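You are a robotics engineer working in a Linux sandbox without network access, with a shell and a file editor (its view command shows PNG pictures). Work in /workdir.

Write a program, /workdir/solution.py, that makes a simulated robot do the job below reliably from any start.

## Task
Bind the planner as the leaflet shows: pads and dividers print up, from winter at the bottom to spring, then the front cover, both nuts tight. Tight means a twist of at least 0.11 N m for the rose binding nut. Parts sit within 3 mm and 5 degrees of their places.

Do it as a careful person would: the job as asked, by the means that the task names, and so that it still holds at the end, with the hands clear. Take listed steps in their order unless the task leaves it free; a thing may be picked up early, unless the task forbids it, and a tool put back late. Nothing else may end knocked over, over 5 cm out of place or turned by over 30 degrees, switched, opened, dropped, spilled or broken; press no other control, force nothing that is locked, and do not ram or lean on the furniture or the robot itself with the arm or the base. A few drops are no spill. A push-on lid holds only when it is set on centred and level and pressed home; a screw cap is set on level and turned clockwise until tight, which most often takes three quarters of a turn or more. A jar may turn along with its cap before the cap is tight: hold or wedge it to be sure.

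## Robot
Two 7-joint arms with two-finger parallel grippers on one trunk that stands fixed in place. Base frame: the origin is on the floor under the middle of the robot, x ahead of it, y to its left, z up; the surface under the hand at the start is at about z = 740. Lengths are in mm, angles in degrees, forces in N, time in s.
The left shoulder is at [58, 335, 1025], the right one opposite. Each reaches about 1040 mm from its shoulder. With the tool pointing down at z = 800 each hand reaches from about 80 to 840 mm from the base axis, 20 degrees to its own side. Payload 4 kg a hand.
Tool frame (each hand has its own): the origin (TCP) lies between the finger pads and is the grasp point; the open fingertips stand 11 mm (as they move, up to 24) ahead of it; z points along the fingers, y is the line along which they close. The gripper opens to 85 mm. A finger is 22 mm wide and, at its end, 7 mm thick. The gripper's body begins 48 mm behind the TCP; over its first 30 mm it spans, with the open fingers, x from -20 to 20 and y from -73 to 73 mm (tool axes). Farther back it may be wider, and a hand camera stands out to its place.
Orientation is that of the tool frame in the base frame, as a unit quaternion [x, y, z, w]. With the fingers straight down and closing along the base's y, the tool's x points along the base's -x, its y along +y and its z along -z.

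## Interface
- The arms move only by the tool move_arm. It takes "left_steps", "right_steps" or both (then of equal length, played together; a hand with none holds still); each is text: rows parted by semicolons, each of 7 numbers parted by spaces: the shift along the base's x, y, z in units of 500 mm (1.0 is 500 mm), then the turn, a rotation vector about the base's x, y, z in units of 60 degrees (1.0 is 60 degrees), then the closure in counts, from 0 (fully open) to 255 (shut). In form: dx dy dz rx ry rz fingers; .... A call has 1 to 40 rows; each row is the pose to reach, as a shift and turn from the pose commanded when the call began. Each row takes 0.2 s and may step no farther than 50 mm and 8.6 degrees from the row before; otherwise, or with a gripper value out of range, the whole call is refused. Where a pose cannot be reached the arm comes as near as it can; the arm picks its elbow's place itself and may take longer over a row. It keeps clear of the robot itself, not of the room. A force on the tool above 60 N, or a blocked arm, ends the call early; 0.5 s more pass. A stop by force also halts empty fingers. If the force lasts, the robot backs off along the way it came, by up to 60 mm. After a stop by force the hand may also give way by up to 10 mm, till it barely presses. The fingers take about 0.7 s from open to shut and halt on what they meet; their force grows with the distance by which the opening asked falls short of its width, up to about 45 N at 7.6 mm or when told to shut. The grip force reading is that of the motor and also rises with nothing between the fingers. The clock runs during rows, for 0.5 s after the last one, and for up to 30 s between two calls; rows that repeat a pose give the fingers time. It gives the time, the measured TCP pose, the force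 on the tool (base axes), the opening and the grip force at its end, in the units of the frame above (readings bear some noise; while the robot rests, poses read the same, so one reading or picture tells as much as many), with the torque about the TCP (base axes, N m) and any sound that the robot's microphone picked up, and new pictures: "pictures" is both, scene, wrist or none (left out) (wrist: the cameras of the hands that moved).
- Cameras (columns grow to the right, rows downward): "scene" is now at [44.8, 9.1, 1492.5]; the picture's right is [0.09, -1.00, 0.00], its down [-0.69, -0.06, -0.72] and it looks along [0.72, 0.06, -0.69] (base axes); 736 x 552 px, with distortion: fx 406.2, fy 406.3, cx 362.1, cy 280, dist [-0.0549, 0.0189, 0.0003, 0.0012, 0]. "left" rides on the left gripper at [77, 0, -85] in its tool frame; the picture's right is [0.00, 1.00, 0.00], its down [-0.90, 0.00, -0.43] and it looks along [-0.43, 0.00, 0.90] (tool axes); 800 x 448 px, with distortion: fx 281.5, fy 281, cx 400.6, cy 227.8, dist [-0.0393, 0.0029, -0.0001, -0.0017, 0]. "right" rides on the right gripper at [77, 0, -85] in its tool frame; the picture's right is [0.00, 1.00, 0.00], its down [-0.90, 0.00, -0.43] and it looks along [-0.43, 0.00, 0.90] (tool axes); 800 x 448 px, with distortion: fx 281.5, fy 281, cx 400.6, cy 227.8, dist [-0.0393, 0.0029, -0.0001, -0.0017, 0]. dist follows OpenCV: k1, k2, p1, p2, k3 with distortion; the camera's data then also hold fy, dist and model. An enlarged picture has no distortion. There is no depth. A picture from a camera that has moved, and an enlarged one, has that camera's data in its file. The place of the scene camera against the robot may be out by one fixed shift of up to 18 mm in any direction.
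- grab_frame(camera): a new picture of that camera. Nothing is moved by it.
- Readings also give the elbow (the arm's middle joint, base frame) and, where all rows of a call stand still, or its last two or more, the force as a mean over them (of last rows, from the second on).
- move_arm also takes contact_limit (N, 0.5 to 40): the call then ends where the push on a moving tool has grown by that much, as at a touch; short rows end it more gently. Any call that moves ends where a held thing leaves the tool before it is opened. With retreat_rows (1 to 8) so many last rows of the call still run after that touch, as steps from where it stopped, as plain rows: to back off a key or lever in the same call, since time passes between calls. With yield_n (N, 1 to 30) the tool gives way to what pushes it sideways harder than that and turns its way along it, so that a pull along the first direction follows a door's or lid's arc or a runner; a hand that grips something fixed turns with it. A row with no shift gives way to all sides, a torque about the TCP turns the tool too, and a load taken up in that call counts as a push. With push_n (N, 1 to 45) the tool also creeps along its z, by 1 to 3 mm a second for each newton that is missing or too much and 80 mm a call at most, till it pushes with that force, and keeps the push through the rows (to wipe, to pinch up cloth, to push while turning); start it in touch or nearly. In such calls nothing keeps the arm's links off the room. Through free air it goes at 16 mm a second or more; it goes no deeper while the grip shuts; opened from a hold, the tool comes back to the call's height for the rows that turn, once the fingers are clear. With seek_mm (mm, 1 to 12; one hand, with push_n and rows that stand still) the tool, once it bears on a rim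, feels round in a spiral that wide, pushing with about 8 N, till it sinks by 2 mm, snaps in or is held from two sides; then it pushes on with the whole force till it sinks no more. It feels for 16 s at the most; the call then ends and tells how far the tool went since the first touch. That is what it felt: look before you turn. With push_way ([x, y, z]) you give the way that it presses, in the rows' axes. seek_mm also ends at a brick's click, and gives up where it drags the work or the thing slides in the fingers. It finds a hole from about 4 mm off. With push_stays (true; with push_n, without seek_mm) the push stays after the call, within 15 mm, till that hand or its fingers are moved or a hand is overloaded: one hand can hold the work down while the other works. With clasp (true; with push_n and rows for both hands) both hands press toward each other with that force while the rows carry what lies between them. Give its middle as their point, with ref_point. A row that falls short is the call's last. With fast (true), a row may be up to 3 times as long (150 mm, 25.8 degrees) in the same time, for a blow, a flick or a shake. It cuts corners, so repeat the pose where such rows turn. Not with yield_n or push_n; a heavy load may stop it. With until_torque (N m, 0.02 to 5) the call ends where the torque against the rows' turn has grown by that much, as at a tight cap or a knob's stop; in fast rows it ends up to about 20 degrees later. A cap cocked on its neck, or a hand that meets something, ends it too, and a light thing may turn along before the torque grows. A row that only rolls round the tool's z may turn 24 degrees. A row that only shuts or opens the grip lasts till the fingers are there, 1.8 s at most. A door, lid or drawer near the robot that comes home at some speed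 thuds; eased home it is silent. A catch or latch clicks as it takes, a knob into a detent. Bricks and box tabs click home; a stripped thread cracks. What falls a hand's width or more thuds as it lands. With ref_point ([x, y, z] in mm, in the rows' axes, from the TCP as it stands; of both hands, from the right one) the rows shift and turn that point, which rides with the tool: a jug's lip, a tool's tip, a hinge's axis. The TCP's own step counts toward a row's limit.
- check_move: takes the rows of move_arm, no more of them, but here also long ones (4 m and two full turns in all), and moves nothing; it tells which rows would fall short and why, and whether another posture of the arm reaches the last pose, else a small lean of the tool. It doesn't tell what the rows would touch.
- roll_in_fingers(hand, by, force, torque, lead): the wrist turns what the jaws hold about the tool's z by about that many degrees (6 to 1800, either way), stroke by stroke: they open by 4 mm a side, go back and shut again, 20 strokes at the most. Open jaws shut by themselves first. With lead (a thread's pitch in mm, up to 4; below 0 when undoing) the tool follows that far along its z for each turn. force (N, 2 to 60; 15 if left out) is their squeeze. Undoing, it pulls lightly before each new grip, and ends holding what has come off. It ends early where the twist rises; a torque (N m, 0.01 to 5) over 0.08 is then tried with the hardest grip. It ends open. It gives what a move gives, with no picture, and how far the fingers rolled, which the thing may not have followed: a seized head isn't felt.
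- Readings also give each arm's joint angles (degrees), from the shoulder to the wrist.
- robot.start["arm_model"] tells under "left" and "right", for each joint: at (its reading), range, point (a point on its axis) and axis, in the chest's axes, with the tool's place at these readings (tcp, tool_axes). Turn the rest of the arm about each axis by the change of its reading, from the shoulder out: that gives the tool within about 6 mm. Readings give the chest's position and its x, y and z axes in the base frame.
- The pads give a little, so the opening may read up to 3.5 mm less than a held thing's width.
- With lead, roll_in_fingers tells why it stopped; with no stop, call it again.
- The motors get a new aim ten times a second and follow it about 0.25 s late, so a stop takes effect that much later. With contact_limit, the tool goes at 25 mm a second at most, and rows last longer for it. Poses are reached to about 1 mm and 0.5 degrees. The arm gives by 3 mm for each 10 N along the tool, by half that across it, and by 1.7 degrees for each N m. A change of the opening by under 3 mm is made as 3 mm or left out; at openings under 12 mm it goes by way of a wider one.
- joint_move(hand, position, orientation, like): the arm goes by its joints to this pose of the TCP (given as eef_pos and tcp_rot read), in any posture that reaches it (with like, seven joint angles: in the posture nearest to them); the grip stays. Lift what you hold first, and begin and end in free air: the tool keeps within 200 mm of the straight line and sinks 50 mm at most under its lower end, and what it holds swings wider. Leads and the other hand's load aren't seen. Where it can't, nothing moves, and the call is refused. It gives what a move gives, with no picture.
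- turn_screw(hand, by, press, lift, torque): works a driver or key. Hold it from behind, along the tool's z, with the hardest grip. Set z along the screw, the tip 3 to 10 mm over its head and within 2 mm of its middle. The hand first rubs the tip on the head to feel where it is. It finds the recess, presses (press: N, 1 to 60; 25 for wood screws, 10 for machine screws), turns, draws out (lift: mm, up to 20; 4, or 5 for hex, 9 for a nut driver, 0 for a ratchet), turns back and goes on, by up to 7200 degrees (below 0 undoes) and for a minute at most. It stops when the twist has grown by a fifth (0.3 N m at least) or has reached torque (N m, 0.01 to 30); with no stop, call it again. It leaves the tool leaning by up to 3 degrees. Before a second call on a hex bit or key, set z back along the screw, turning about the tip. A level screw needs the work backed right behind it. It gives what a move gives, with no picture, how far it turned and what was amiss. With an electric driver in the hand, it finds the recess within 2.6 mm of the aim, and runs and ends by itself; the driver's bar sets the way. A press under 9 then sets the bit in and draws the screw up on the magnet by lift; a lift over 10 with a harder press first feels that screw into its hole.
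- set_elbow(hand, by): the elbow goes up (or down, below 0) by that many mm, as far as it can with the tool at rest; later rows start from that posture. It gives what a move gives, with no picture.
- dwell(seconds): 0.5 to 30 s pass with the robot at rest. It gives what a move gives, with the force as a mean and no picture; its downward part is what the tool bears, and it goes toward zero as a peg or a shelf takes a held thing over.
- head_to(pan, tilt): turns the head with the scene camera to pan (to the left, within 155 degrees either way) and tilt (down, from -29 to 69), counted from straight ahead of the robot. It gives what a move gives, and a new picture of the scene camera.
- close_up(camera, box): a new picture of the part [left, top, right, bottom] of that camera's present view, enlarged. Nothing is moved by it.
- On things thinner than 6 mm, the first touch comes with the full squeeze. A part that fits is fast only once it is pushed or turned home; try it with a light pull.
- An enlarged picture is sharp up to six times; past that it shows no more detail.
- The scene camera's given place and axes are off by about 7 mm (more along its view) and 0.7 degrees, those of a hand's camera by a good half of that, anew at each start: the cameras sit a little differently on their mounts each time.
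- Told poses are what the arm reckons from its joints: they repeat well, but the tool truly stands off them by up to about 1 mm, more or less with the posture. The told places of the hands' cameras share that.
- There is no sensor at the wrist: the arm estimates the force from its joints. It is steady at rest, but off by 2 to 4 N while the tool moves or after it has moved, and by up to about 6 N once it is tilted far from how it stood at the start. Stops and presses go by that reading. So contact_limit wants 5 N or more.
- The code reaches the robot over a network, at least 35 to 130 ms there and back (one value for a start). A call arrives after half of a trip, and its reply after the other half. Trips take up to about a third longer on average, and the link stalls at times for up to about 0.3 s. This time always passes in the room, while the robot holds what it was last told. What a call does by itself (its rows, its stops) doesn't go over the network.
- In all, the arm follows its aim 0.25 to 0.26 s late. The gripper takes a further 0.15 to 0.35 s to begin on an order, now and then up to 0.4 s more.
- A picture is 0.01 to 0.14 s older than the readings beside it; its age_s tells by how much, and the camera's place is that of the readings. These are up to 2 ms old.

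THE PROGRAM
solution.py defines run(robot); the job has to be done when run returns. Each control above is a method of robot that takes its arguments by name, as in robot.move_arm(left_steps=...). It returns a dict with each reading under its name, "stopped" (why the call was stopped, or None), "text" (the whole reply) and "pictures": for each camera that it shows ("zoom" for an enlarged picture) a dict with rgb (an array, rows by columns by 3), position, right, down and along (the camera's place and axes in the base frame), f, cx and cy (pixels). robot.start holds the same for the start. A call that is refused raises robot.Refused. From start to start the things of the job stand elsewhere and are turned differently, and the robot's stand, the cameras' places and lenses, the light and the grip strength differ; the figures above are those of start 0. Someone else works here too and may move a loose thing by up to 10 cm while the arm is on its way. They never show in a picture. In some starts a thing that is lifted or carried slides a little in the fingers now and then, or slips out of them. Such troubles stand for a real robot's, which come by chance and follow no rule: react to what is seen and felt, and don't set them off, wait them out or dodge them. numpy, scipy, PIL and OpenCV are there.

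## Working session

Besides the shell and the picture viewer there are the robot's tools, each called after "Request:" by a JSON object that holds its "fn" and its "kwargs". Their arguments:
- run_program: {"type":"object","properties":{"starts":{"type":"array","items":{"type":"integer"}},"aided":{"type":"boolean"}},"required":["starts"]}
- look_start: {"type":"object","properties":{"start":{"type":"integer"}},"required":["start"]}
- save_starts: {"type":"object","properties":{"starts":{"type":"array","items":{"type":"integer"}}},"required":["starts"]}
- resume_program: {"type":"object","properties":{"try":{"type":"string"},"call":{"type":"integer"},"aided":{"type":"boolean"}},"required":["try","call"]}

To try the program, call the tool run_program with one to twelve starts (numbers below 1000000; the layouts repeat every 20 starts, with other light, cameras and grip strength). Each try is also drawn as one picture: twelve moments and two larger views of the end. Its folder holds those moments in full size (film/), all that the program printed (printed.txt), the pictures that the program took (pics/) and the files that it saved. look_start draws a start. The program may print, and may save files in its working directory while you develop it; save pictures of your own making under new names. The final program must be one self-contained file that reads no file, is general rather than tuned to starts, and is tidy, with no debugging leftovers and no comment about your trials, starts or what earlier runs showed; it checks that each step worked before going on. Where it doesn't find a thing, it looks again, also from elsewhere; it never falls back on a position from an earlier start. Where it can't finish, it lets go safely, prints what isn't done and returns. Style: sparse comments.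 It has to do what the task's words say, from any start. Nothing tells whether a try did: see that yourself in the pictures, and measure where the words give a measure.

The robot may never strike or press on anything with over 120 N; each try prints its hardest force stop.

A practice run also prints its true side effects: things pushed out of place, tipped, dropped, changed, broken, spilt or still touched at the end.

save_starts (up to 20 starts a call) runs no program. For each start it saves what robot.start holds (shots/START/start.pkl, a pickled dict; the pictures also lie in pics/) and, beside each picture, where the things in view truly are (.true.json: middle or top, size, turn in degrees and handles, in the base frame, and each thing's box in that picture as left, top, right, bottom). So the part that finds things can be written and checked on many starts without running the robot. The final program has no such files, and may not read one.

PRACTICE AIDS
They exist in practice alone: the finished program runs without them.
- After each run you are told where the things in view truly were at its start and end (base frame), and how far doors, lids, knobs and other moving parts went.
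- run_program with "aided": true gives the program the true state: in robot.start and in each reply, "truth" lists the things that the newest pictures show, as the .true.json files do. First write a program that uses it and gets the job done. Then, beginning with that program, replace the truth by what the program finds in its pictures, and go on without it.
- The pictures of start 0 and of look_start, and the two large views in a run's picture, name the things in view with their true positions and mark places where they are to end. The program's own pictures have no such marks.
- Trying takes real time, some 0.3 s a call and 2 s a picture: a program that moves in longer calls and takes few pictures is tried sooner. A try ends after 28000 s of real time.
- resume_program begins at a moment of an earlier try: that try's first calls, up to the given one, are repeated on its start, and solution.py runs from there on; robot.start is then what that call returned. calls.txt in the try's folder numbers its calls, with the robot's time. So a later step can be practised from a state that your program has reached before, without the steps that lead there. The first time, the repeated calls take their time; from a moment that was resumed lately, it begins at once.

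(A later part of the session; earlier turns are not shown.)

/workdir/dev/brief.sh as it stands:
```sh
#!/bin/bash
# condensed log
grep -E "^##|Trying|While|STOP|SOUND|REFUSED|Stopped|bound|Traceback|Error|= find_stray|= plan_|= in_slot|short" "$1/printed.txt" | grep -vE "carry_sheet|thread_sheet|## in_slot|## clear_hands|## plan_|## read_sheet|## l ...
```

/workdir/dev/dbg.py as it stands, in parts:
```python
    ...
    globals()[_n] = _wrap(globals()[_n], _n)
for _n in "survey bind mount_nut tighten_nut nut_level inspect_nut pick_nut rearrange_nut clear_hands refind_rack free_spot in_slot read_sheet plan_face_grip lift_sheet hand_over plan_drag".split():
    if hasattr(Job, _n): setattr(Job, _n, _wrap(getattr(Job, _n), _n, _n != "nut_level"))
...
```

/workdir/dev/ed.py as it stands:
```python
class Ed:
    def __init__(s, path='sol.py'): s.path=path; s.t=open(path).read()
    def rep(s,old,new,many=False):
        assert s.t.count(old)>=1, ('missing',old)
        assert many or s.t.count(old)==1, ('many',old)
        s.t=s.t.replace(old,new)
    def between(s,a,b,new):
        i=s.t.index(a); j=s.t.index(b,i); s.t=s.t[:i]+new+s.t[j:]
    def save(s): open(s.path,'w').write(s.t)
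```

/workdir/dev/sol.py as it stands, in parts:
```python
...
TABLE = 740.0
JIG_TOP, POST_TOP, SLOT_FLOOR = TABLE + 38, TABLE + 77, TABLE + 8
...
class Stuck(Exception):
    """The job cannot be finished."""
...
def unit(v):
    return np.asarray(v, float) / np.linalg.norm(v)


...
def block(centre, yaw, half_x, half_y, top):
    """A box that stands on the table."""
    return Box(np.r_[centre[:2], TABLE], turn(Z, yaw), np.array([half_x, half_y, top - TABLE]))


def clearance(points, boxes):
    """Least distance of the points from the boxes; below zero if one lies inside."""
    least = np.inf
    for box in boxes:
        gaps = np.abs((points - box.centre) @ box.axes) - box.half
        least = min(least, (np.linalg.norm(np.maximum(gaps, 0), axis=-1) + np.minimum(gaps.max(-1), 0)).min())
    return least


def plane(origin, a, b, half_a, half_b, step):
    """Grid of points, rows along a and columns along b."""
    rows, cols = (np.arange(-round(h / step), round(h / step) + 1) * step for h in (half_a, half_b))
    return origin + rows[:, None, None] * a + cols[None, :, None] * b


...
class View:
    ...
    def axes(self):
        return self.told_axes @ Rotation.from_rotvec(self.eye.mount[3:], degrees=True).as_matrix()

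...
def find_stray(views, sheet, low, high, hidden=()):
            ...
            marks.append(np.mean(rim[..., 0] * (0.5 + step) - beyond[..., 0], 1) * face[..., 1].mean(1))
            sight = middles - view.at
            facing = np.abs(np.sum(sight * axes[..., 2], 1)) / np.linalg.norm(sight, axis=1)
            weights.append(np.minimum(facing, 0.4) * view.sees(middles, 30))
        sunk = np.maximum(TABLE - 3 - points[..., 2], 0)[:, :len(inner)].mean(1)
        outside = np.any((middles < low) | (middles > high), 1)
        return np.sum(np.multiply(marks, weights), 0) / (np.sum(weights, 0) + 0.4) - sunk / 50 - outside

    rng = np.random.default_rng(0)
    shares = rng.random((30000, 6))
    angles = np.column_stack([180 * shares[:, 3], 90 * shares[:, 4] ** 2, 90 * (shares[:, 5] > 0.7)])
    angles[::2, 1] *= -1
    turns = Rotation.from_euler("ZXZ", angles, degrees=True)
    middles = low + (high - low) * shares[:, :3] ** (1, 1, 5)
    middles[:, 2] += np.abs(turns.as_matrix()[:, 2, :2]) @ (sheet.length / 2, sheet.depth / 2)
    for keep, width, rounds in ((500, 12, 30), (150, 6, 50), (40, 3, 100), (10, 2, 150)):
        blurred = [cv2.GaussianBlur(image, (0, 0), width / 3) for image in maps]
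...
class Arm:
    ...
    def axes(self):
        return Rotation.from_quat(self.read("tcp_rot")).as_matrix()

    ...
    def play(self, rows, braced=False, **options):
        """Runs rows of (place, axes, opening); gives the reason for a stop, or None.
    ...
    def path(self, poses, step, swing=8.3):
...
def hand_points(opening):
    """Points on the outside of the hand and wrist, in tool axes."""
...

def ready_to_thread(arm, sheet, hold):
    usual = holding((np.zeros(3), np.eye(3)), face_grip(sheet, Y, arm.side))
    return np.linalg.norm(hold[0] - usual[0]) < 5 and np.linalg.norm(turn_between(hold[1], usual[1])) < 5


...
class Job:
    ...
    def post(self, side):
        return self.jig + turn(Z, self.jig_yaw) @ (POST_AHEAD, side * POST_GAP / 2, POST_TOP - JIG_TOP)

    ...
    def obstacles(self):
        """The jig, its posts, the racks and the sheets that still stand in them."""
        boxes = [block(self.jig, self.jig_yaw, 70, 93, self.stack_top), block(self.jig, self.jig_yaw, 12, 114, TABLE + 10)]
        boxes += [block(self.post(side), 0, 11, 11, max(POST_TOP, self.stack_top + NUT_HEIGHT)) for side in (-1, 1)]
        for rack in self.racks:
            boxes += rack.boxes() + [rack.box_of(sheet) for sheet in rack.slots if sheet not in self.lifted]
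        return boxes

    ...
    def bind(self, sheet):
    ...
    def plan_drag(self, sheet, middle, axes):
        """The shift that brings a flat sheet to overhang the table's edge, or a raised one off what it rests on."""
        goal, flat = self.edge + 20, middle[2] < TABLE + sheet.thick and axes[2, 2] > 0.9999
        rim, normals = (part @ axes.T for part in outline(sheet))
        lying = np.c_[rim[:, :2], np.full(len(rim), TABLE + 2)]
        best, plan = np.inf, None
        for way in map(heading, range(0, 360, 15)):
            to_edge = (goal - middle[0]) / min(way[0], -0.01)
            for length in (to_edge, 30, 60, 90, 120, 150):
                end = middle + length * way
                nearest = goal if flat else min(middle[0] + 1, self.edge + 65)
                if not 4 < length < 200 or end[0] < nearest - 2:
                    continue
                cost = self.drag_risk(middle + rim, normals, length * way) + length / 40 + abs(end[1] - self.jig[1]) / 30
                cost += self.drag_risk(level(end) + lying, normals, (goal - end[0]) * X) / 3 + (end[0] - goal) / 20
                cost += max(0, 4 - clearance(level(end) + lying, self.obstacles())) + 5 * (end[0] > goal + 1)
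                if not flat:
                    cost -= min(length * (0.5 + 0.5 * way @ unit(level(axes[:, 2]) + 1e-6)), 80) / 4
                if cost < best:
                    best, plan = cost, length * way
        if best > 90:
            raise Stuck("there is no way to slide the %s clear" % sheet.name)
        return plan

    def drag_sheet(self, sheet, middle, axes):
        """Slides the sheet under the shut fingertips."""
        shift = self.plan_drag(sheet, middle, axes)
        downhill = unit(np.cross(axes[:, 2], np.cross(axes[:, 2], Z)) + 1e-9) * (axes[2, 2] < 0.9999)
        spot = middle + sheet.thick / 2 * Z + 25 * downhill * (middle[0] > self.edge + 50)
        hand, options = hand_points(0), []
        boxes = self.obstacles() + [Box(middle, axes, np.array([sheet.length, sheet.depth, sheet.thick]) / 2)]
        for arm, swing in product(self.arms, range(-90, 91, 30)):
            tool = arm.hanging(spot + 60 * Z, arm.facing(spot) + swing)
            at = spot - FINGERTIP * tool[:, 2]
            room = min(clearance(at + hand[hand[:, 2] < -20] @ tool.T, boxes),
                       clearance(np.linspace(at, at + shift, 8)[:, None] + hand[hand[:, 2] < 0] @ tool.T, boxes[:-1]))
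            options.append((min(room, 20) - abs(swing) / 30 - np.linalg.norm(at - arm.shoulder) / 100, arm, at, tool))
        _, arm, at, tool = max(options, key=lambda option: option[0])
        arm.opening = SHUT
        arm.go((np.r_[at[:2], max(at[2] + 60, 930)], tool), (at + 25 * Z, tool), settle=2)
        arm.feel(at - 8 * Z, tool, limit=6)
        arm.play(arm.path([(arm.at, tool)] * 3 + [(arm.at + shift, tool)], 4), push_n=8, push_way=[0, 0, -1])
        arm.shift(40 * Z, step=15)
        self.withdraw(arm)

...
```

```bash
cd /workdir; dev/brief.sh runs/016_start11 260 | grep -v "= find_stray" | head -130
```

```text
## survey ()
## bind (winter pad)
## DROP winter pad row 5 at [ 674.6 -140.74 994.7 ]
Trying again: dropped on purpose
## bind (winter pad)
 = in_slot False
## located [648.88 -69.39 749.63] tilt 7 yaw 1 nuts [([698.5, 66. , 740. ])] TRUTH [([649.0, -70.0, 752.0], 1.0, 173), ([699.0, 66.0, 746.0], -8.0, 0), ([678.0, -92.0, 746.0], -44.0, 0)]
 = plan_drag [ 0. 60. 0.]
## located [655.38 -5.86 742.5 ] tilt 0 yaw 17 nuts [([674.5, -94.5, 740. ]), ([697. , 73.5, 740. ])] TRUTH [([656.0, -7.0, 742.0], 17.0, 180), ([697.0, 72.0, 746.0], -5.0, 0), ([675.0, -95.0, 746.0], -72.0, 0)]
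 = plan_drag [-60.92 -35.17 0. ]
## located [597.14 -38.44 742.5 ] tilt 0 yaw 23 nuts [([674.5, -94.5, 740. ]), ([697. , 73.5, 740. ])] TRUTH [([597.0, -39.0, 742.0], 23.0, 180), ([696.0, 73.0, 746.0], -5.0, 0), ([675.0, -95.0, 746.0], -72.0, 0)]
 = plan_face_grip (right, [535.71 -87.19 742.5 ], [[ 0.71 0. 0.71] [-0.71 0. 0.71] [ 0. -1. 0. ]])
## hand_over (winter pad, right, ([47.75 0.05 62.31], [[ 0.38 0.93 -0. ] [ 0. 0. 1. ] [ 0.93 -0.38 -0. ]]))
## bind (winter divider)
## DROP winter divider row 14 at [657.46 -30.23 922. ]
Trying again: dropped on purpose
## bind (winter divider)
 = in_slot False
## located [650.89 3.92 746.51] tilt 5 yaw 37 nuts [([674.5, -94.5, 740. ]), ([700. , 76.5, 740. ])] TRUTH [([647.0, 9.0, 748.0], -144.0, 5), ([696.0, 73.0, 746.0], -5.0, 0), ([675.0, -95.0, 746.0], -72.0, 0)]
 = plan_drag [ -7.76 -28.98 0. ]
## located [643.87 -19.2 741. ] tilt 0 yaw 38 nuts [([674.5, -94.5, 740. ]), ([698.5, 73.5, 740. ])] TRUTH [([640.0, -14.0, 741.0], -142.0, 0), ([698.0, 73.0, 746.0], 14.0, 0), ([675.0, -95.0, 746.0], -72.0, 0)]
 = plan_drag [-49.41 -13.24 0. ]
## located [597.09 -30.64 741. ] tilt 0 yaw 41 nuts [([674.5, -94.5, 740. ]), ([698.5, 73.5, 740. ])] TRUTH [([593.0, -26.0, 741.0], -138.0, 0), ([698.0, 73.0, 746.0], 14.0, 0), ([675.0, -95.0, 746.0], -72.0, 0)]
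 = plan_face_grip (right, [538.52 -82.16 741. ], [[ 0.66 0. 0.75] [-0.75 0. 0.66] [ 0. -1. 0. ]])
## hand_over (winter divider, right, ([41.5 0.29 77.58], [[ 0. 1. 0.] [ 0. 0. -1.] [-1. 0. -0.]]))
## bind (autumn pad)
## DROP autumn pad row 1 at [ 688.27 -170.49 993.1 ]
 SOUND heard: thud
Trying again: dropped on purpose
## bind (autumn pad)
 = in_slot False
## located [ 679.68 -111.89 763.88] tilt 17 yaw 167 nuts [([698.5, 73.5, 740. ])] TRUTH [([680.0, -112.0, 767.0], -13.0, 163), ([698.0, 73.0, 746.0], 14.0, 0), ([675.0, -95.0, 746.0], -72.0, 0)]
 = plan_drag [-31.06 115.91 0. ]
## located [655.03 -7.38 742.5 ] tilt 0 yaw 1 nuts [([670. , -97.5, 740. ]), ([698.5, 73.5, 740. ])] TRUTH [([656.0, -8.0, 742.0], 0.0, 180), ([698.0, 73.0, 746.0], 14.0, 0), ([670.0, -98.0, 746.0], -100.0, 0)]
 = plan_drag [-60.57 -16.23 0. ]
## located [595.54 -21.79 742.5 ] tilt 0 yaw 4 nuts [([670. , -97.5, 740. ]), ([698.5, 73.5, 740. ])] TRUTH [([597.0, -22.0, 742.0], 4.0, 180), ([698.0, 73.0, 746.0], 14.0, 0), ([670.0, -98.0, 746.0], -100.0, 0)]
 = plan_face_grip (left, [532.36 24.66 742.5 ], [[ 0.66 0. 0.75] [ 0.75 0. -0.66] [ 0. 1. 0. ]])
## hand_over (autumn pad, left, ([-22.14 0.22 107.2 ], [[ 0.71 -0.71 0. ] [ 0. 0. -1. ] [ 0.71 0.71 0. ]]))
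## hand_over (autumn pad, right, ([41.5 0. 78. ], [[ 0. 1. 0.] [ 0. 0. -1.] [-1. 0. 0.]]))
## bind (autumn divider)
## DROP autumn divider row 28 at [761.08 -30.26 906.14]
Trying again: dropped on purpose
## bind (autumn divider)
 = in_slot False
## located [787.35 -33.36 790.62] tilt 5 yaw 92 nuts [([670. , -97.5, 740. ]), ([698.5, 73.5, 740. ])] TRUTH [([779.0, -33.0, 791.0], -89.0, 0), ([698.0, 73.0, 746.0], 14.0, 0), ([670.0, -98.0, 746.0], -100.0, 0)]
 = plan_drag [-120. 0. 0.]
## located [736.82 -34.19 775.6 ] tilt 31 yaw 81 nuts [([698.5, 73.5, 740. ]), ([670. , -97.5, 740. ])] TRUTH [([731.0, -33.0, 773.0], -99.0, 31), ([698.0, 73.0, 746.0], 14.0, 0), ([670.0, -98.0, 746.0], -100.0, 0)]
 = plan_drag [-57.96 -15.53 0. ]
## located [736.58 -33.74 775.36] tilt 31 yaw 81 nuts [([697. , 73.5, 740. ]), ([668.5, -97.5, 740. ])] TRUTH [([730.0, -32.0, 773.0], -99.0, 31), ([698.0, 73.0, 746.0], 14.0, 0), ([670.0, -98.0, 746.0], -100.0, 0)]
 = plan_drag [-57.96 -15.53 0. ]
## located [735.95 -33.49 775.73] tilt 31 yaw 81 nuts [([697. , 73.5, 740. ]), ([668.5, -97.5, 740. ])] TRUTH [([730.0, -32.0, 773.0], -99.0, 31), ([698.0, 73.0, 746.0], 14.0, 0), ([669.0, -98.0, 746.0], -100.0, 0)]
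 = plan_drag [-57.96 -15.53 0. ]
## located [734.22 -33.87 774.75] tilt 30 yaw 81 nuts [([698.5, 73.5, 740. ]), ([667. , -97.5, 740. ])] TRUTH [([728.0, -33.0, 772.0], -99.0, 30), ([698.0, 73.0, 746.0], 14.0, 0), ([667.0, -98.0, 746.0], -100.0, 0)]
 = plan_drag [-51.96 -30. 0. ]
## located [732.56 -35.41 773.96] tilt 31 yaw 81 nuts [([698.5, 73.5, 740. ]), ([664., -99., 740.])] TRUTH [([727.0, -34.0, 772.0], -99.0, 30), ([698.0, 73.0, 746.0], 14.0, 0), ([665.0, -98.0, 746.0], -100.0, 0)]
 = plan_drag [-45. 77.94 0. ]
## located [726.54 1.21 770.29] tilt 29 yaw 97 nuts [([665.5, -97.5, 740. ]), ([698.5, 85.5, 740. ])] TRUTH [([720.0, 1.0, 768.0], -83.0, 29), ([698.0, 83.0, 746.0], 12.0, 0), ([665.0, -98.0, 746.0], -100.0, 0)]
 = plan_drag [-86.93 -23.29 0. ]
## located [725.8 1.39 769.66] tilt 29 yaw 97 nuts [([665.5, -97.5, 740. ]), ([698.5, 84. , 740. ])] TRUTH [([720.0, 0.0, 768.0], -83.0, 28), ([698.0, 83.0, 746.0], 12.0, 0), ([665.0, -98.0, 746.0], -100.0, 0)]
 = plan_drag [-86.93 -23.29 0. ]
Trying again: the autumn divider could not be taken up
## bind (autumn divider)
 = in_slot False
## located [725.3 0.02 769.63] tilt 28 yaw 96 nuts [([665.5, -97.5, 740. ]), ([698.5, 85.5, 740. ])] TRUTH [([719.0, -1.0, 768.0], -83.0, 28), ([698.0, 83.0, 746.0], 12.0, 0), ([665.0, -98.0, 746.0], -100.0, 0)]
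 = plan_drag [-86.93 -23.29 0. ]
## located [724.33 -0.24 769.27] tilt 28 yaw 96 nuts [([665.5, -97.5, 740. ]), ([698.5, 85.5, 740. ])] TRUTH [([718.0, -1.0, 768.0], -83.0, 28), ([698.0, 83.0, 746.0], 12.0, 0), ([665.0, -98.0, 746.0], -100.0, 0)]
 = plan_drag [-77.94 45. 0. ]
## located [723.83 0.05 768.82] tilt 28 yaw 97 nuts [([665.5, -97.5, 740. ]), ([698.5, 85.5, 740. ])] TRUTH [([717.0, -1.0, 768.0], -83.0, 28), ([698.0, 83.0, 746.0], 12.0, 0), ([665.0, -98.0, 746.0], -100.0, 0)]
 = plan_drag [-77.94 45. 0. ]
## located [723.48 0.64 769.37] tilt 28 yaw 96 nuts [([665.5, -97.5, 740. ]), ([698.5, 85.5, 740. ])] TRUTH [([717.0, 0.0, 768.0], -83.0, 28), ([698.0, 83.0, 746.0], 12.0, 0), ([665.0, -98.0, 746.0], -100.0, 0)]
 = plan_drag [-77.94 45. 0. ]
## located [722.87 1.08 768.84] tilt 28 yaw 96 nuts [([665.5, -97.5, 740. ]), ([698.5, 85.5, 740. ])] TRUTH [([716.0, 0.0, 767.0], -83.0, 27), ([698.0, 83.0, 746.0], 12.0, 0), ([665.0, -98.0, 746.0], -100.0, 0)]
 = plan_drag [-77.94 45. 0. ]
## located [722.37 1.19 768.51] tilt 27 yaw 96 nuts [([665.5, -97.5, 740. ]), ([698.5, 85.5, 740. ])] TRUTH [([716.0, 0.0, 767.0], -83.0, 27), ([698.0, 83.0, 746.0], 12.0, 0), ([665.0, -98.0, 746.0], -100.0, 0)]
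 = plan_drag [-77.94 45. 0. ]
## located [721.94 1.18 768.53] tilt 27 yaw 97 nuts [([665.5, -97.5, 740. ])] TRUTH [([715.0, 0.0, 767.0], -83.0, 27), ([698.0, 83.0, 746.0], 12.0, 0), ([665.0, -98.0, 746.0], -100.0, 0)]
 = plan_drag [-77.94 45. 0. ]
## located [721.67 1.69 768.84] tilt 28 yaw 97 nuts [([665.5, -97.5, 740. ])] TRUTH [([715.0, 1.0, 767.0], -83.0, 27), ([698.0, 83.0, 746.0], 12.0, 0), ([665.0, -98.0, 746.0], -100.0, 0)]
 = plan_drag [-77.94 45. 0. ]
Trying again: the autumn divider could not be taken up
## bind (autumn divider)
 = in_slot False
## located [721.2 2.08 768.43] tilt 27 yaw 97 nuts [([665.5, -97.5, 740. ])] TRUTH [([715.0, 1.0, 767.0], -83.0, 27), ([698.0, 83.0, 746.0], 12.0, 0), ([665.0, -98.0, 746.0], -100.0, 0)]
 = plan_drag [-77.94 45. 0. ]
## located [721.02 1.94 768.57] tilt 27 yaw 97 nuts [([665.5, -97.5, 740. ])] TRUTH [([714.0, 1.0, 767.0], -83.0, 27), ([698.0, 83.0, 746.0], 12.0, 0), ([665.0, -98.0, 746.0], -100.0, 0)]
 = plan_drag [-77.94 45. 0. ]
## located [721.03 2.34 768.74] tilt 27 yaw 97 nuts [([665.5, -97.5, 740. ])] TRUTH [([714.0, 1.0, 767.0], -83.0, 27), ([698.0, 83.0, 746.0], 12.0, 0), ([665.0, -98.0, 746.0], -100.0, 0)]
 = plan_drag [-77.94 45. 0. ]
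## located [721.28 2.11 768.45] tilt 27 yaw 97 nuts [([665.5, -97.5, 740. ])] TRUTH [([714.0, 1.0, 767.0], -83.0, 27), ([698.0, 83.0, 746.0], 12.0, 0), ([665.0, -98.0, 746.0], -100.0, 0)]
 = plan_drag [-77.94 45. 0. ]
## located [720.82 2.4 768.18] tilt 27 yaw 97 nuts [([665.5, -97.5, 740. ])] TRUTH [([714.0, 2.0, 767.0], -83.0, 27), ([698.0, 83.0, 746.0], 12.0, 0), ([665.0, -98.0, 746.0], -100.0, 0)]
 = plan_drag [-77.94 45. 0. ]
## located [720.87 3.98 768.69] tilt 27 yaw 96 nuts [([665.5, -97.5, 740. ])] TRUTH [([714.0, 3.0, 767.0], -83.0, 27), ([698.0, 83.0, 746.0], 11.0, 0), ([665.0, -98.0, 746.0], -100.0, 0)]
 = plan_drag [-77.94 -45. 0. ]
## located [719.07 3.58 767.71] tilt 26 yaw 98 nuts [([665.5, -97.5, 740. ])] TRUTH [([712.0, 2.0, 766.0], -82.0, 26), ([698.0, 83.0, 746.0], 11.0, 0), ([665.0, -98.0, 746.0], -100.0, 0)]
 = plan_drag [-77.94 -45. 0. ]
## located [718.43 -1.11 767.34] tilt 25 yaw 95 nuts [([664., -99., 740.]), ([698.5, 85.5, 740. ])] TRUTH [([711.0, -2.0, 766.0], -85.0, 26), ([698.0, 83.0, 746.0], 11.0, 0), ([665.0, -98.0, 746.0], -100.0, 0)]
 = plan_drag [-77.94 -45. 0. ]
Trying again: the autumn divider could not be taken up
## bind (autumn divider)
 = in_slot False
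## located [717.82 -4.41 768.36] tilt 24 yaw 92 nuts [([664., -99., 740.]), ([698.5, 85.5, 740. ])] TRUTH [([711.0, -5.0, 766.0], -88.0, 26), ([698.0, 83.0, 746.0], 11.0, 0), ([665.0, -98.0, 746.0], -100.0, 0)]
 = plan_drag [-77.94 -45. 0. ]
## located [717.54 -8.51 767.84] tilt 24 yaw 90 nuts [([664., -99., 740.]), ([698.5, 85.5, 740. ])] TRUTH [([710.0, -9.0, 766.0], -90.0, 25), ([698.0, 83.0, 746.0], 11.0, 0), ([665.0, -98.0, 746.0], -100.0, 0)]
 = plan_drag [-77.94 45. 0. ]
## located [717.12 -7.97 767.24] tilt 23 yaw 90 nuts [([664., -99., 740.]), ([698.5, 85.5, 740. ])] TRUTH [([709.0, -8.0, 765.0], -90.0, 24), ([698.0, 83.0, 746.0], 11.0, 0), ([665.0, -98.0, 746.0], -100.0, 0)]
 = plan_drag [-77.94 -45. 0. ]
## located [715.97 -11.15 768.08] tilt 23 yaw 88 nuts [([664., -99., 740.]), ([698.5, 85.5, 740. ])] TRUTH [([708.0, -11.0, 766.0], -92.0, 25), ([698.0, 83.0, 746.0], 11.0, 0), ([665.0, -98.0, 746.0], -100.0, 0)]
 = plan_drag [-77.94 45. 0. ]
## located [711.45 -2.75 764.93] tilt 24 yaw 95 nuts [([664., -99., 740.]), ([698.5, 85.5, 740. ])] TRUTH [([704.0, -3.0, 764.0], -86.0, 23), ([698.0, 83.0, 746.0], 11.0, 0), ([665.0, -98.0, 746.0], -100.0, 0)]
 = plan_drag [-57.96 -15.53 0. ]
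## located [710.49 -2.91 764.81] tilt 23 yaw 95 nuts [([664., -99., 740.]), ([698.5, 85.5, 740. ])] TRUTH [([703.0, -3.0, 764.0], -86.0, 23), ([698.0, 83.0, 746.0], 11.0, 0), ([665.0, -98.0, 746.0], -100.0, 0)]
 = plan_drag [-57.96 -15.53 0. ]
## located [710.21 -2.72 765.04] tilt 24 yaw 95 nuts [([664., -99., 740.]), ([698.5, 85.5, 740. ])] TRUTH [([703.0, -3.0, 764.0], -86.0, 23), ([698.0, 83.0, 746.0], 11.0, 0), ([665.0, -98.0, 746.0], -100.0, 0)]
 = plan_drag [-63.64 -63.64 0. ]
## located [687.28 -29.83 741. ] tilt 0 yaw 91 nuts [([698.5, 82.5, 740. ]), ([ 662.5, -118.5, 740. ])] TRUTH [([681.0, -30.0, 741.0], -89.0, 0), ([698.0, 83.0, 746.0], 11.0, 0), ([663.0, -116.0, 746.0], -90.0, 0)]
 = plan_drag [-92.82 0. 0. ]
Trying again: the autumn divider could not be taken up
## bind (autumn divider)
 = in_slot False
## located [600.24 -28.79 741. ] tilt 0 yaw 90 nuts [([698.5, 84. , 740. ]), ([ 662.5, -117. , 740. ])] TRUTH [([594.0, -29.0, 741.0], -90.0, 0), ([698.0, 83.0, 746.0], 11.0, 0), ([663.0, -116.0, 746.0], -90.0, 0)]
1071 check right right hand would fall short: row 10 (row 10: the arm would meet the robot's body; short by 32.0 mm and 0.0 degrees; another posture of the arm reaches the last pose)
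1072 check left left hand would fall short: row 11 (row 11: the arm would meet the robot's body; short by 30.0 mm and 0.0 degrees; another posture of the arm reaches the last pose)
1073 check right right hand would fall short: row 9 (row 9: the arm would meet the robot's body; short by 28.0 mm and 0.0 degrees; another posture of the arm reaches the last pose)
1074 check left left hand would fall short: row 9 (row 9: the arm would meet the robot's body; short by 23.0 mm and 0.0 degrees; another posture of the arm reaches the last pose)
1075 check right right hand would fall short: row 10 (row 10: the arm would meet the robot's body; short by 34.0 mm and 0.0 degrees; another posture of the arm reaches the last pose)
1076 check left left hand would fall short: row 11 (row 11: the arm would meet the robot's body; short by 27.0 mm and 0.0 degrees; another posture of the arm reaches the last pose)
1077 check right right hand would fall short: row 9 (row 9: the arm would meet the robot's body; short by 31.0 mm and 0.0 degrees; another posture of the arm reaches the last pose)
1078 check left left hand would fall short: row 11 (row 11: the arm would meet the robot's body; short by 30.0 mm and 0.0 degrees; another posture of the arm reaches the last pose)
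1079 check right right hand would fall short: row 10 (row 10: the arm would meet the robot's body; short by 30.0 mm and 0.0 degrees; another posture of the arm reaches the last pose)
```

View /workdir/runs/016_start11/film.png

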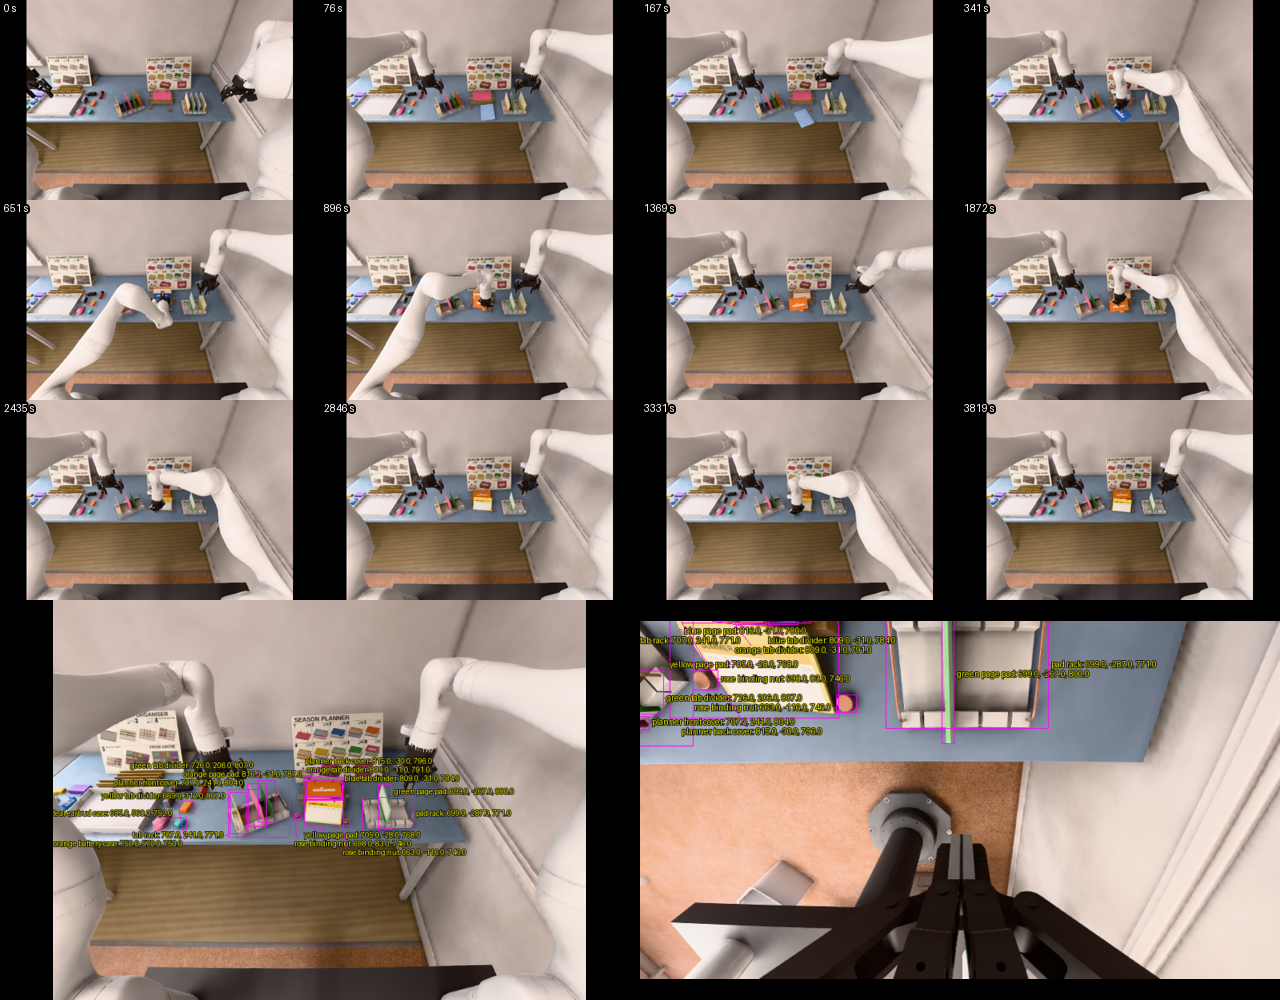

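```bash
cd /workdir; grep -A7 "= plan_drag" runs/016_start11/printed.txt | sed -E 's/ T\[[^]]*\]//' | cut -c1-150 | sed -n '46,100p'; echo ...; dev/brief.sh runs/016_start11 200 | grep -v "= find_stray" | sed -n '130,175p'; grep -n "= plan_drag" runs/016_start11/printed.txt | wc -l
```

```text
   = plan_drag [-60.57 -16.23   0.  ]
297 t=539.2 move r p[655.5  -7.7 793.8] q[ 24  66 -14  44  13  72  -5] F[ 1.4 -0.2  1.4] w0.0 g30 
298 t=541.4 move r p[655.7  -7.4 768.9] q[ 24  67 -14  44  13  70  -6] F[1.4 0.4 1.9] w0.0 g30 STOP stopped in row 7 (right hand): the force on the to
299 t=545.7 move r p[596.5 -22.5 768.7] q[ 24  58 -14  66  14  57  -9] F[3.8 1.6 6.3] w0.0 g29 
300 t=546.9 move r p[594.1 -23.2 805.1] q[ 23  56 -14  65  13  61  -9] F[ 0.5 -0.6  0.9] w0.0 g30 
301 t=549.2 move r p[594.5 -23.7 959.4] q[ 24  48 -15  51  11  82  -7] F[1.1 0.  1.8] w0.0 g30 
302 t=551.8 join r p[ 590.3 -279.5 1010. ] q[  0  33 -10  68   6  79  -9] F[ 1.2  0.8 -0.1] w0.0 g29 
303 t=554.3 move l p[ 591.5  -30.  1009.1] q[ 40  33  -5  75  27  54 -56] F[ 2.3 -0.4 -0.9] w85.1 g0 
--
   = plan_drag [-120.    0.    0.]
394 t=736.9 move r p[757.7 -36.6 837.7] q[ 19  64 -12  40  12  63  -4] F[1.2 0.7 1.2] w0.0 g29 
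395 t=738.9 move r p[757.2 -36.2 815.4] q[ 19  66 -12  41  13  60  -5] F[ 2.1 -0.1  2.5] w0.0 g30 STOP stopped in row 7 (right hand): the force on the
396 t=746.0 move r p[637.4 -35.9 765.9] q[ 22  54  -9  78  14  35 -15] F[ 1.1 -0.2  2.5] w0.0 g29 
397 t=747.2 move r p[637.5 -36.7 805. ] q[ 22  51 -10  77  14  40 -14] F[1.4 0.7 1.3] w0.0 g30 
398 t=748.8 move r p[637.2 -36.3 960.6] q[ 21  41 -12  65  11  61 -11] F[0.5 0.8 1.3] w0.0 g29 
399 t=750.5 join r p[ 589.7 -280.4 1010. ] q[ -1  33 -11  69   6  79  -9] F[ 1.7 -0.2  1. ] w0.0 g30 
400 t=753.0 move l p[ 591.   -30.3 1008.9] q[ 41  33  -4  75  26  54 -56] F[ 2.5 -0.4  0. ] w85.1 g0 
--
   = plan_drag [-57.96 -15.53   0.  ]
414 t=776.4 move r p[712.9 -34.  811.9] q[ 22  65  -6  40   7  68 -32] F[-0.9  0.6  0.7] w0.0 g32 
415 t=778.1 move r p[713.1 -34.  794.8] q[ 22  66  -6  42   7  66 -32] F[0.4 0.7 2.1] w0.0 g29 STOP stopped in row 6 (right hand): the force on the to
416 t=782.3 move r p[656.8 -49.4 765. ] q[ 22  59  -6  63   7  52 -34] F[2.7 0.9 5. ] w0.0 g31 
417 t=783.4 move r p[655.4 -50.4 802.1] q[ 22  56  -7  62   6  56 -34] F[ 1.3 -0.1  2.5] w0.0 g32 
418 t=785.0 move r p[654.7 -50.1 960.3] q[ 22  48  -7  49   5  77 -33] F[ 0.  -0.6  0.9] w0.0 g32 
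419 t=786.9 join r p[ 589.8 -280.1 1010.3] q[ -1  33 -11  69   6  79 -10] F[ 1.1 -0.3  0.6] w0.0 g31 
420 t=789.5 move l p[ 591.7  -30.5 1008.6] q[ 40  33  -4  75  26  54 -56] F[ 1.3 -0.8 -2.9] w85.1 g0 
--
   = plan_drag [-57.96 -15.53   0.  ]
434 t=813.1 move r p[713.2 -33.6 811.6] q[ 22  66  -8  40   8  69 -33] F[1.5 0.9 2.3] w0.0 g32 
435 t=814.9 move r p[712.2 -33.2 794. ] q[ 22  66  -8  41   8  67 -33] F[ 0.6 -0.1  1.2] w0.0 g29 STOP stopped in row 6 (right hand): the force on the
436 t=819.1 move r p[655.  -48.4 766.9] q[ 22  59  -7  63   8  52 -35] F[1.7 0.9 1.7] w0.0 g31 
437 t=820.2 move r p[654.7 -48.5 806.7] q[ 22  56  -8  62   8  56 -35] F[0.7 1.4 1.8] w0.0 g31 
438 t=821.8 move r p[654.5 -48.4 959.9] q[ 22  49  -8  48   6  77 -34] F[0.4 1.3 1. ] w0.0 g32 
439 t=823.8 join r p[ 590.3 -280.  1010.6] q[ -1  33 -11  69   6  79 -10] F[2.1 1.  1.7] w0.0 g32 
440 t=826.3 move l p[ 591.3  -31.1 1008.3] q[ 40  33  -4  75  26  54 -56] F[ 3.1 -0.7 -1.4] w85.1 g0 
--
   = plan_drag [-57.96 -15.53   0.  ]
454 t=850.2 move l p[710.5 -29.8 811.9] q[ 25  67 -13  38  13  66  -4] F[-0.3  0.3 -1.1] w0.0 g31 
455 t=852.1 move l p[711.3 -30.3 792.9] q[ 25  68 -13  38  13  64  -4] F[0.  1.6 1.1] w0.0 g31 STOP stopped in row 7 (left hand): the force on the too
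456 t=856.3 move l p[656.9 -44.7 765.1] q[ 28  63 -11  55  14  52 -11] F[4.3 1.  6.5] w0.0 g32 
457 t=857.5 move l p[653.3 -45.6 799.8] q[ 28  61 -12  54  13  56 -11] F[-0.8  0.6 -0.4] w0.0 g32 
458 t=858.3 move l p[656.7 -44.8 805.2] q[ 28  60 -12  54  14  56 -10] F[1.  0.2 0.1] w0.0 g31 
459 t=859.9 move l p[656.3 -45.3 959.8] q[ 29  53 -12  40  12  77  -8] F[-0.8  0.4 -1.5] w0.0 g31 
460 t=862.0 join l p[ 590.2  280.3 1010. ] q[ -1  33 -11  69   6  79 -10] F[-0.4  0.2  0. ] w0.0 g31 
--
   = plan_drag [-51.96 -30.     0.  ]
475 t=888.4 move l p[709.1 -30.3 812.3] q[ 25  67 -13  37  13  67  -4] F[ 0.3 -0.4 -0.6] w0.0 g27 
476 t=890.3 move l p[709.7 -30.9 792.5] q[ 25  68 -13  39  13  64  -5] F[0.1 1.1 2.3] w0.0 g28 STOP stopped in row 7 (left hand): the force on the too
477 t=894.6 move l p[659.2 -59.9 765.2] q[ 29  65 -11  52  14  54 -11] F[3.2 1.5 3.7] w0.0 g28 
478 t=895.9 move l p[657.3 -60.6 801.9] q[ 29  62 -12  50  13  58 -10] F[-0.6  1.  -1. ] w0.0 g28 
479 t=897.5 move l p[656.7 -60.4 960.1] q[ 30  56 -12  34  11  80  -8] F[ 0.  -0.3 -1.2] w0.0 g27 
480 t=899.9 join l p[ 589.5  279.8 1009.8] q[ -1  33 -11  69   6  79  -9] F[ 0.2 -0.2  0.5] w0.0 g28 
481 t=902.4 move l p[ 591.7  -30.  1008.8] q[ 41  33  -3  74  25  55 -55] F[ 2.5 -0.7 -0.3] w84.8 g0 
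--
   = plan_drag [-45.    77.94   0.  ]
...
1079 check right right hand would fall short: row 10 (row 10: the arm would meet the robot's body; short by 30.0 mm and 0.0 degrees; another posture of the arm reaches the last pose)
1080 check left left hand would fall short: row 9 (row 9: the arm would meet the robot's body; short by 22.0 mm and 0.0 degrees; another posture of the arm reaches the last pose)
1081 check left left hand would fall short: row 8 (row 8: the arm would meet the robot's body; short by 23.0 mm and 0.0 degrees; another posture of the arm reaches the last pose)
1082 check right right hand would fall short: row 9 (row 9: the arm would meet the robot's body; short by 27.0 mm and 0.0 degrees; another posture of the arm reaches the last pose)
1083 check right right hand would fall short: row 10 (row 10: the arm would meet the robot's body; short by 34.0 mm and 0.0 degrees; another posture of the arm reaches the last pose)
1084 check left left hand would fall short: row 11 (row 11: the arm would meet the robot's body; short by 25.0 mm and 0.0 degrees; another posture of the arm reaches the last pose)
1085 check right right hand would fall short: row 9 (row 9: the arm would meet the robot's body; short by 32.0 mm and 0.0 degrees; another posture of the arm reaches the last pose)
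1086 check left left hand would fall short: row 9 (row 9: the arm would meet the robot's body; short by 22.0 mm and 0.0 degrees; another posture of the arm reaches the last pose)
1087 check left left hand would fall short: row 11 (row 11: the arm would meet the robot's body; short by 31.0 mm and 0.0 degrees; another posture of the arm reaches the last pose)
1088 check right right hand would fall short: row 10 (row 10: the arm would meet the robot's body; short by 31.0 mm and 0.0 degrees; another posture of the arm reaches the last pose)
1089 check left left hand would fall short: row 8 (row 8: the arm would meet the robot's body; short by 27.0 mm and 0.0 degrees; another posture of the arm reaches the last pose)
1090 check right right hand would fall short: row 9 (row 9: the arm would meet the robot's body; short by 27.0 mm and 0.0 degrees; another posture of the arm reaches the last pose)
 = plan_drag [-5.78 -1.55 0. ]
## located [596.55 -29.85 741. ] tilt 0 yaw 90 nuts [([698.5, 82.5, 740. ]), ([ 662.5, -117. , 740. ])] TRUTH [([591.0, -30.0, 741.0], -90.0, 0), ([698.0, 83.0, 746.0], 11.0, 0), ([663.0, -116.0, 746.
 = plan_face_grip (right, [545.76 -89.61 741. ], [[ 0.7 0. 0.71] [-0.71 0. 0.7 ] [ 0. -1. 0. ]])
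## hand_over (autumn divider, right, ([ 23.61 -0.08 107.15], [[ 0.7 0.71 0. ] [ 0. 0. -1. ] [-0.71 0.7 -0. ]]))
## hand_over (autumn divider, left, ([41.5 0. 78. ], [[0. 1. 0.] [0. 0. 1.] [1. 0. 0.]]))
## bind (summer pad)
## DROP summer pad row 33 at [721.1 -24.06 912.79]
Trying again: dropped on purpose
## bind (summer pad)
 = in_slot False
## located [764.27 -29.51 792.5 ] tilt 1 yaw 96 nuts [([ 662.5, -115.5, 740. ]), ([698.5, 84. , 740. ])] TRUTH [([764.0, -30.0, 794.0], -84.0, 0), ([698.0, 83.0, 746.0], 11.0, 0), ([663.0, -116.0, 746
 = plan_drag [-120. 0. 0.]
## located [723.25 -35.74 773.11] tilt 35 yaw 84 nuts [([ 662.5, -115.5, 740. ]), ([698.5, 82.5, 740. ])] TRUTH [([722.0, -36.0, 774.0], -95.0, 37), ([698.0, 83.0, 746.0], 11.0, 0), ([663.0, -116.0, 7
 = plan_drag [-77.94 45. 0. ]
## located [723.04 -35.08 773.01] tilt 34 yaw 84 nuts [([ 662.5, -115.5, 740. ]), ([698.5, 82.5, 740. ])] TRUTH [([722.0, -35.0, 774.0], -95.0, 37), ([698.0, 83.0, 746.0], 11.0, 0), ([663.0, -116.0, 7
 = plan_drag [-77.94 45. 0. ]
## located [722.71 -35.37 773.15] tilt 35 yaw 85 nuts [([ 662.5, -115.5, 740. ]), ([698.5, 82.5, 740. ])] TRUTH [([722.0, -35.0, 774.0], -95.0, 37), ([698.0, 83.0, 746.0], 11.0, 0), ([663.0, -116.0, 7
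 = plan_drag [-77.94 45. 0. ]
## located [721.9 -35.26 772.43] tilt 34 yaw 85 nuts [([ 662.5, -115.5, 740. ]), ([698.5, 82.5, 740. ])] TRUTH [([721.0, -35.0, 773.0], -95.0, 37), ([698.0, 83.0, 746.0], 11.0, 0), ([663.0, -116.0, 74
 = plan_drag [-77.94 45. 0. ]
## located [721.86 -34.89 771.48] tilt 33 yaw 84 nuts [([ 662.5, -115.5, 740. ]), ([698.5, 82.5, 740. ])] TRUTH [([721.0, -35.0, 773.0], -95.0, 37), ([698.0, 83.0, 746.0], 11.0, 0), ([663.0, -116.0, 7
 = plan_drag [-77.94 45. 0. ]
## located [721.56 -34.12 771.89] tilt 34 yaw 85 nuts [([ 662.5, -115.5, 740. ]), ([698.5, 82.5, 740. ])] TRUTH [([721.0, -34.0, 773.0], -95.0, 37), ([698.0, 83.0, 746.0], 11.0, 0), ([663.0, -116.0, 7
 = plan_drag [-77.94 45. 0. ]
## located [721.24 -33.84 772.16] tilt 33 yaw 85 nuts [([ 664. , -115.5, 740. ]), ([698.5, 82.5, 740. ])] TRUTH [([720.0, -34.0, 773.0], -95.0, 36), ([698.0, 83.0, 746.0], 11.0, 0), ([663.0, -116.0, 7
 = plan_drag [-77.94 45. 0. ]
Trying again: the summer pad could not be taken up
## bind (summer pad)
 = in_slot False
## located [721.09 -33.89 771.91] tilt 34 yaw 84 nuts [([ 662.5, -115.5, 740. ]), ([698.5, 82.5, 740. ])] TRUTH [([720.0, -34.0, 773.0], -96.0, 36), ([698.0, 83.0, 746.0], 11.0, 0), ([663.0, -116.0, 7
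 = plan_drag [-77.94 45. 0. ]
## located [720.73 -33.46 771.81] tilt 34 yaw 84 nuts [([ 662.5, -115.5, 740. ]), ([698.5, 82.5, 740. ])] TRUTH [([720.0, -34.0, 773.0], -96.0, 36), ([698.0, 83.0, 746.0], 11.0, 0), ([663.0, -116.0, 7
 = plan_drag [-77.94 45. 0. ]
## located [720.42 -33.38 772.34] tilt 33 yaw 84 nuts [([ 664. , -115.5, 740. ]), ([698.5, 82.5, 740. ])] TRUTH [([720.0, -34.0, 773.0], -96.0, 36), ([698.0, 83.0, 746.0], 11.0, 0), ([663.0, -116.0, 7
79
```

```bash
cd /workdir/dev; python3 - <<'E'
from ed import Ed
e=Ed()
e.between("def clearance(points, boxes):","def plane(",'''def distances(points, boxes):
    """How far each point is from the nearest box; below zero inside."""
    least = np.full(points.shape[:-1], np.inf)
    for box in boxes:
        gaps = np.abs((points - box.centre) @ box.axes) - box.half
        least = np.minimum(least, np.linalg.norm(np.maximum(gaps, 0), axis=-1) + np.minimum(gaps.max(-1), 0))
    return least


def clearance(points, boxes):
    return distances(points, boxes).min()


''')
e.between("        boxes = [block(self.jig, self.jig_yaw, 70, 93","        boxes += [block(self.post(side)",'''        layers = (12, 114, TABLE + 10), (70, 93, JIG_TOP), (58, 80, self.stack_top)
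        boxes = [block(self.jig, self.jig_yaw, *layer) for layer in layers]
''')
e.rep("goal, flat = self.edge + 20, middle[2] < TABLE + sheet.thick and axes[2, 2] > 0.9999","goal, flat = self.edge + 16, lies_flat(middle, axes)")
e.between("    def drag_sheet(","        hand, options = hand_points(0)",'''    def drag_spot(self, sheet, middle, axes, shift):
        """Where to press for the drag: over what bears the sheet, so that it neither tips nor wedges."""
        if lies_flat(middle, axes):
            return middle + 12 * X
        face = plane(middle, axes[:, 0], axes[:, 1], sheet.length / 2 - 12, sheet.depth / 2 - 10, 3).reshape(-1, 3)
        borne = face[distances(face - sheet.thick / 2 * Z, self.obstacles()) < 5]
        if not len(borne):
            downhill = unit(np.cross(axes[:, 2], np.cross(axes[:, 2], Z)) + 1e-9)
            return middle + downhill * (25 * (middle[0] > self.edge + 50) if axes[2, 2] > 0.96 else -25)
        along = (borne - middle) @ unit(shift) if axes[2, 2] > 0.98 else 3 * borne[:, 2]
        return borne[np.argmin(along + np.linalg.norm(np.cross(borne - middle, unit(shift)), axis=1) / 3)]

    def drag_sheet(self, sheet, middle, axes):
        """Slides the sheet under the shut fingertips."""
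        shift = self.plan_drag(sheet, middle, axes)
        spot = self.drag_spot(sheet, middle, axes, shift) + sheet.thick / 2 * Z
''')
e.rep('''        arm.play(arm.path([(arm.at, tool)] * 3 + [(arm.at + shift, tool)], 4), push_n=8, push_way=[0, 0, -1])
''','''        rows = arm.path([(arm.at, tool)] * 3 + [(arm.at + shift, tool)], 4 if lies_flat(middle, axes) else 2)
        arm.play(rows, push_n=10, push_way=[0, 0, -1])
''')
e.rep('''def ready_to_thread(''','''def lies_flat(middle, axes):
    return middle[2] < TABLE + 3 and axes[2, 2] > 0.9999


def ready_to_thread(''')
e.save()
e=Ed('e10.py')
e.rep("    rng = np.random","""    bind = Job.locate_sheet
    def capped(self, sheet):
        if max(a.reply["clock"] for a in self.arms) > LIMIT: raise Stuck("test time is up")
        return bind(self, sheet)
    Job.locate_sheet = capped
    rng = np.random""")
e.save()
e=Ed('dbg.py'); e.rep("hand_over plan_drag","hand_over plan_drag drag_spot"); e.save()
E
sed -i 's/= plan_|/= plan_|= drag_spot|/; s/## plan_|/## plan_|## drag_spot|/; s/= find_stray|//; s/|short"/"/' brief.sh
(cat sol.py dbg.py e10.py; echo 'SEED, COUNT, PLAN, LIMIT = 0, 3, {0: 27, 1: 31, 2: 27}, 700') > ../solution.py
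```

```text
(no output)
```

Request:
{"fn": "run_program", "kwargs": {"starts": [18], "aided": true}}

```text
start 18: the program ran to its end; ended at 132 s after 76 calls; force stops 0; side effects: none; picture: runs/017_start18/film.png
truly, at the start (base frame, mm): blue page pad middle [728.0, -247.0, 800.0], turned 25.0 degrees; blue tab divider middle [679.0, 326.0, 807.0], turned -156.0 degrees; orange page pad middle [695.0, -174.0, 800.0], turned 25.0 degrees; orange tab divider middle [729.0, 217.0, 807.0], turned -156.0 degrees; yellow page pad middle [745.0, -283.0, 800.0], turned 25.0 degrees; yellow tab divider middle [663.0, 363.0, 807.0], turned -156.0 degrees; green page pad middle [712.0, -210.0, 800.0], turned 25.0 degrees; green tab divider middle [712.0, 253.0, 807.0], turned -156.0 degrees; planner front cover middle [696.0, 290.0, 804.0], turned -156.0 degrees; rose binding nut middle [622.0, 83.0, 746.0], turned -158.0 degrees; rose binding nut middle [598.0, -10.0, 746.0], turned -68.0 degrees; tab rack middle [696.0, 290.0, 771.0], turned -66.0 degrees; planner back cover middle [765.0, 20.0, 796.0], turned -90.0 degrees
truly, at the end (base frame, mm): blue page pad middle [612.0, 33.0, 755.0], turned -62.0 degrees; blue tab divider middle [679.0, 326.0, 807.0], turned -156.0 degrees; orange page pad middle [695.0, -174.0, 800.0], turned 25.0 degrees; orange tab divider middle [729.0, 217.0, 807.0], turned -156.0 degrees; yellow page pad middle [745.0, -283.0, 800.0], turned 25.0 degrees; yellow tab divider middle [663.0, 363.0, 807.0], turned -156.0 degrees; green page pad middle [712.0, -210.0, 800.0], turned 25.0 degrees; green tab divider middle [712.0, 253.0, 807.0], turned -156.0 degrees; planner front cover middle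 [696.0, 290.0, 804.0], turned -156.0 degrees; tab rack middle [696.0, 290.0, 771.0], turned -66.0 degrees; pad rack middle [720.0, -229.0, 771.0], turned -65.0 degrees; planner back cover middle [765.0, 20.0, 796.0], turned -90.0 degrees; teal earbud case middle [605.0, 610.0, 752.0], turned -20.0 degrees; orange battery case middle [700.0, 620.0, 750.0], turned -10.0 degrees
```

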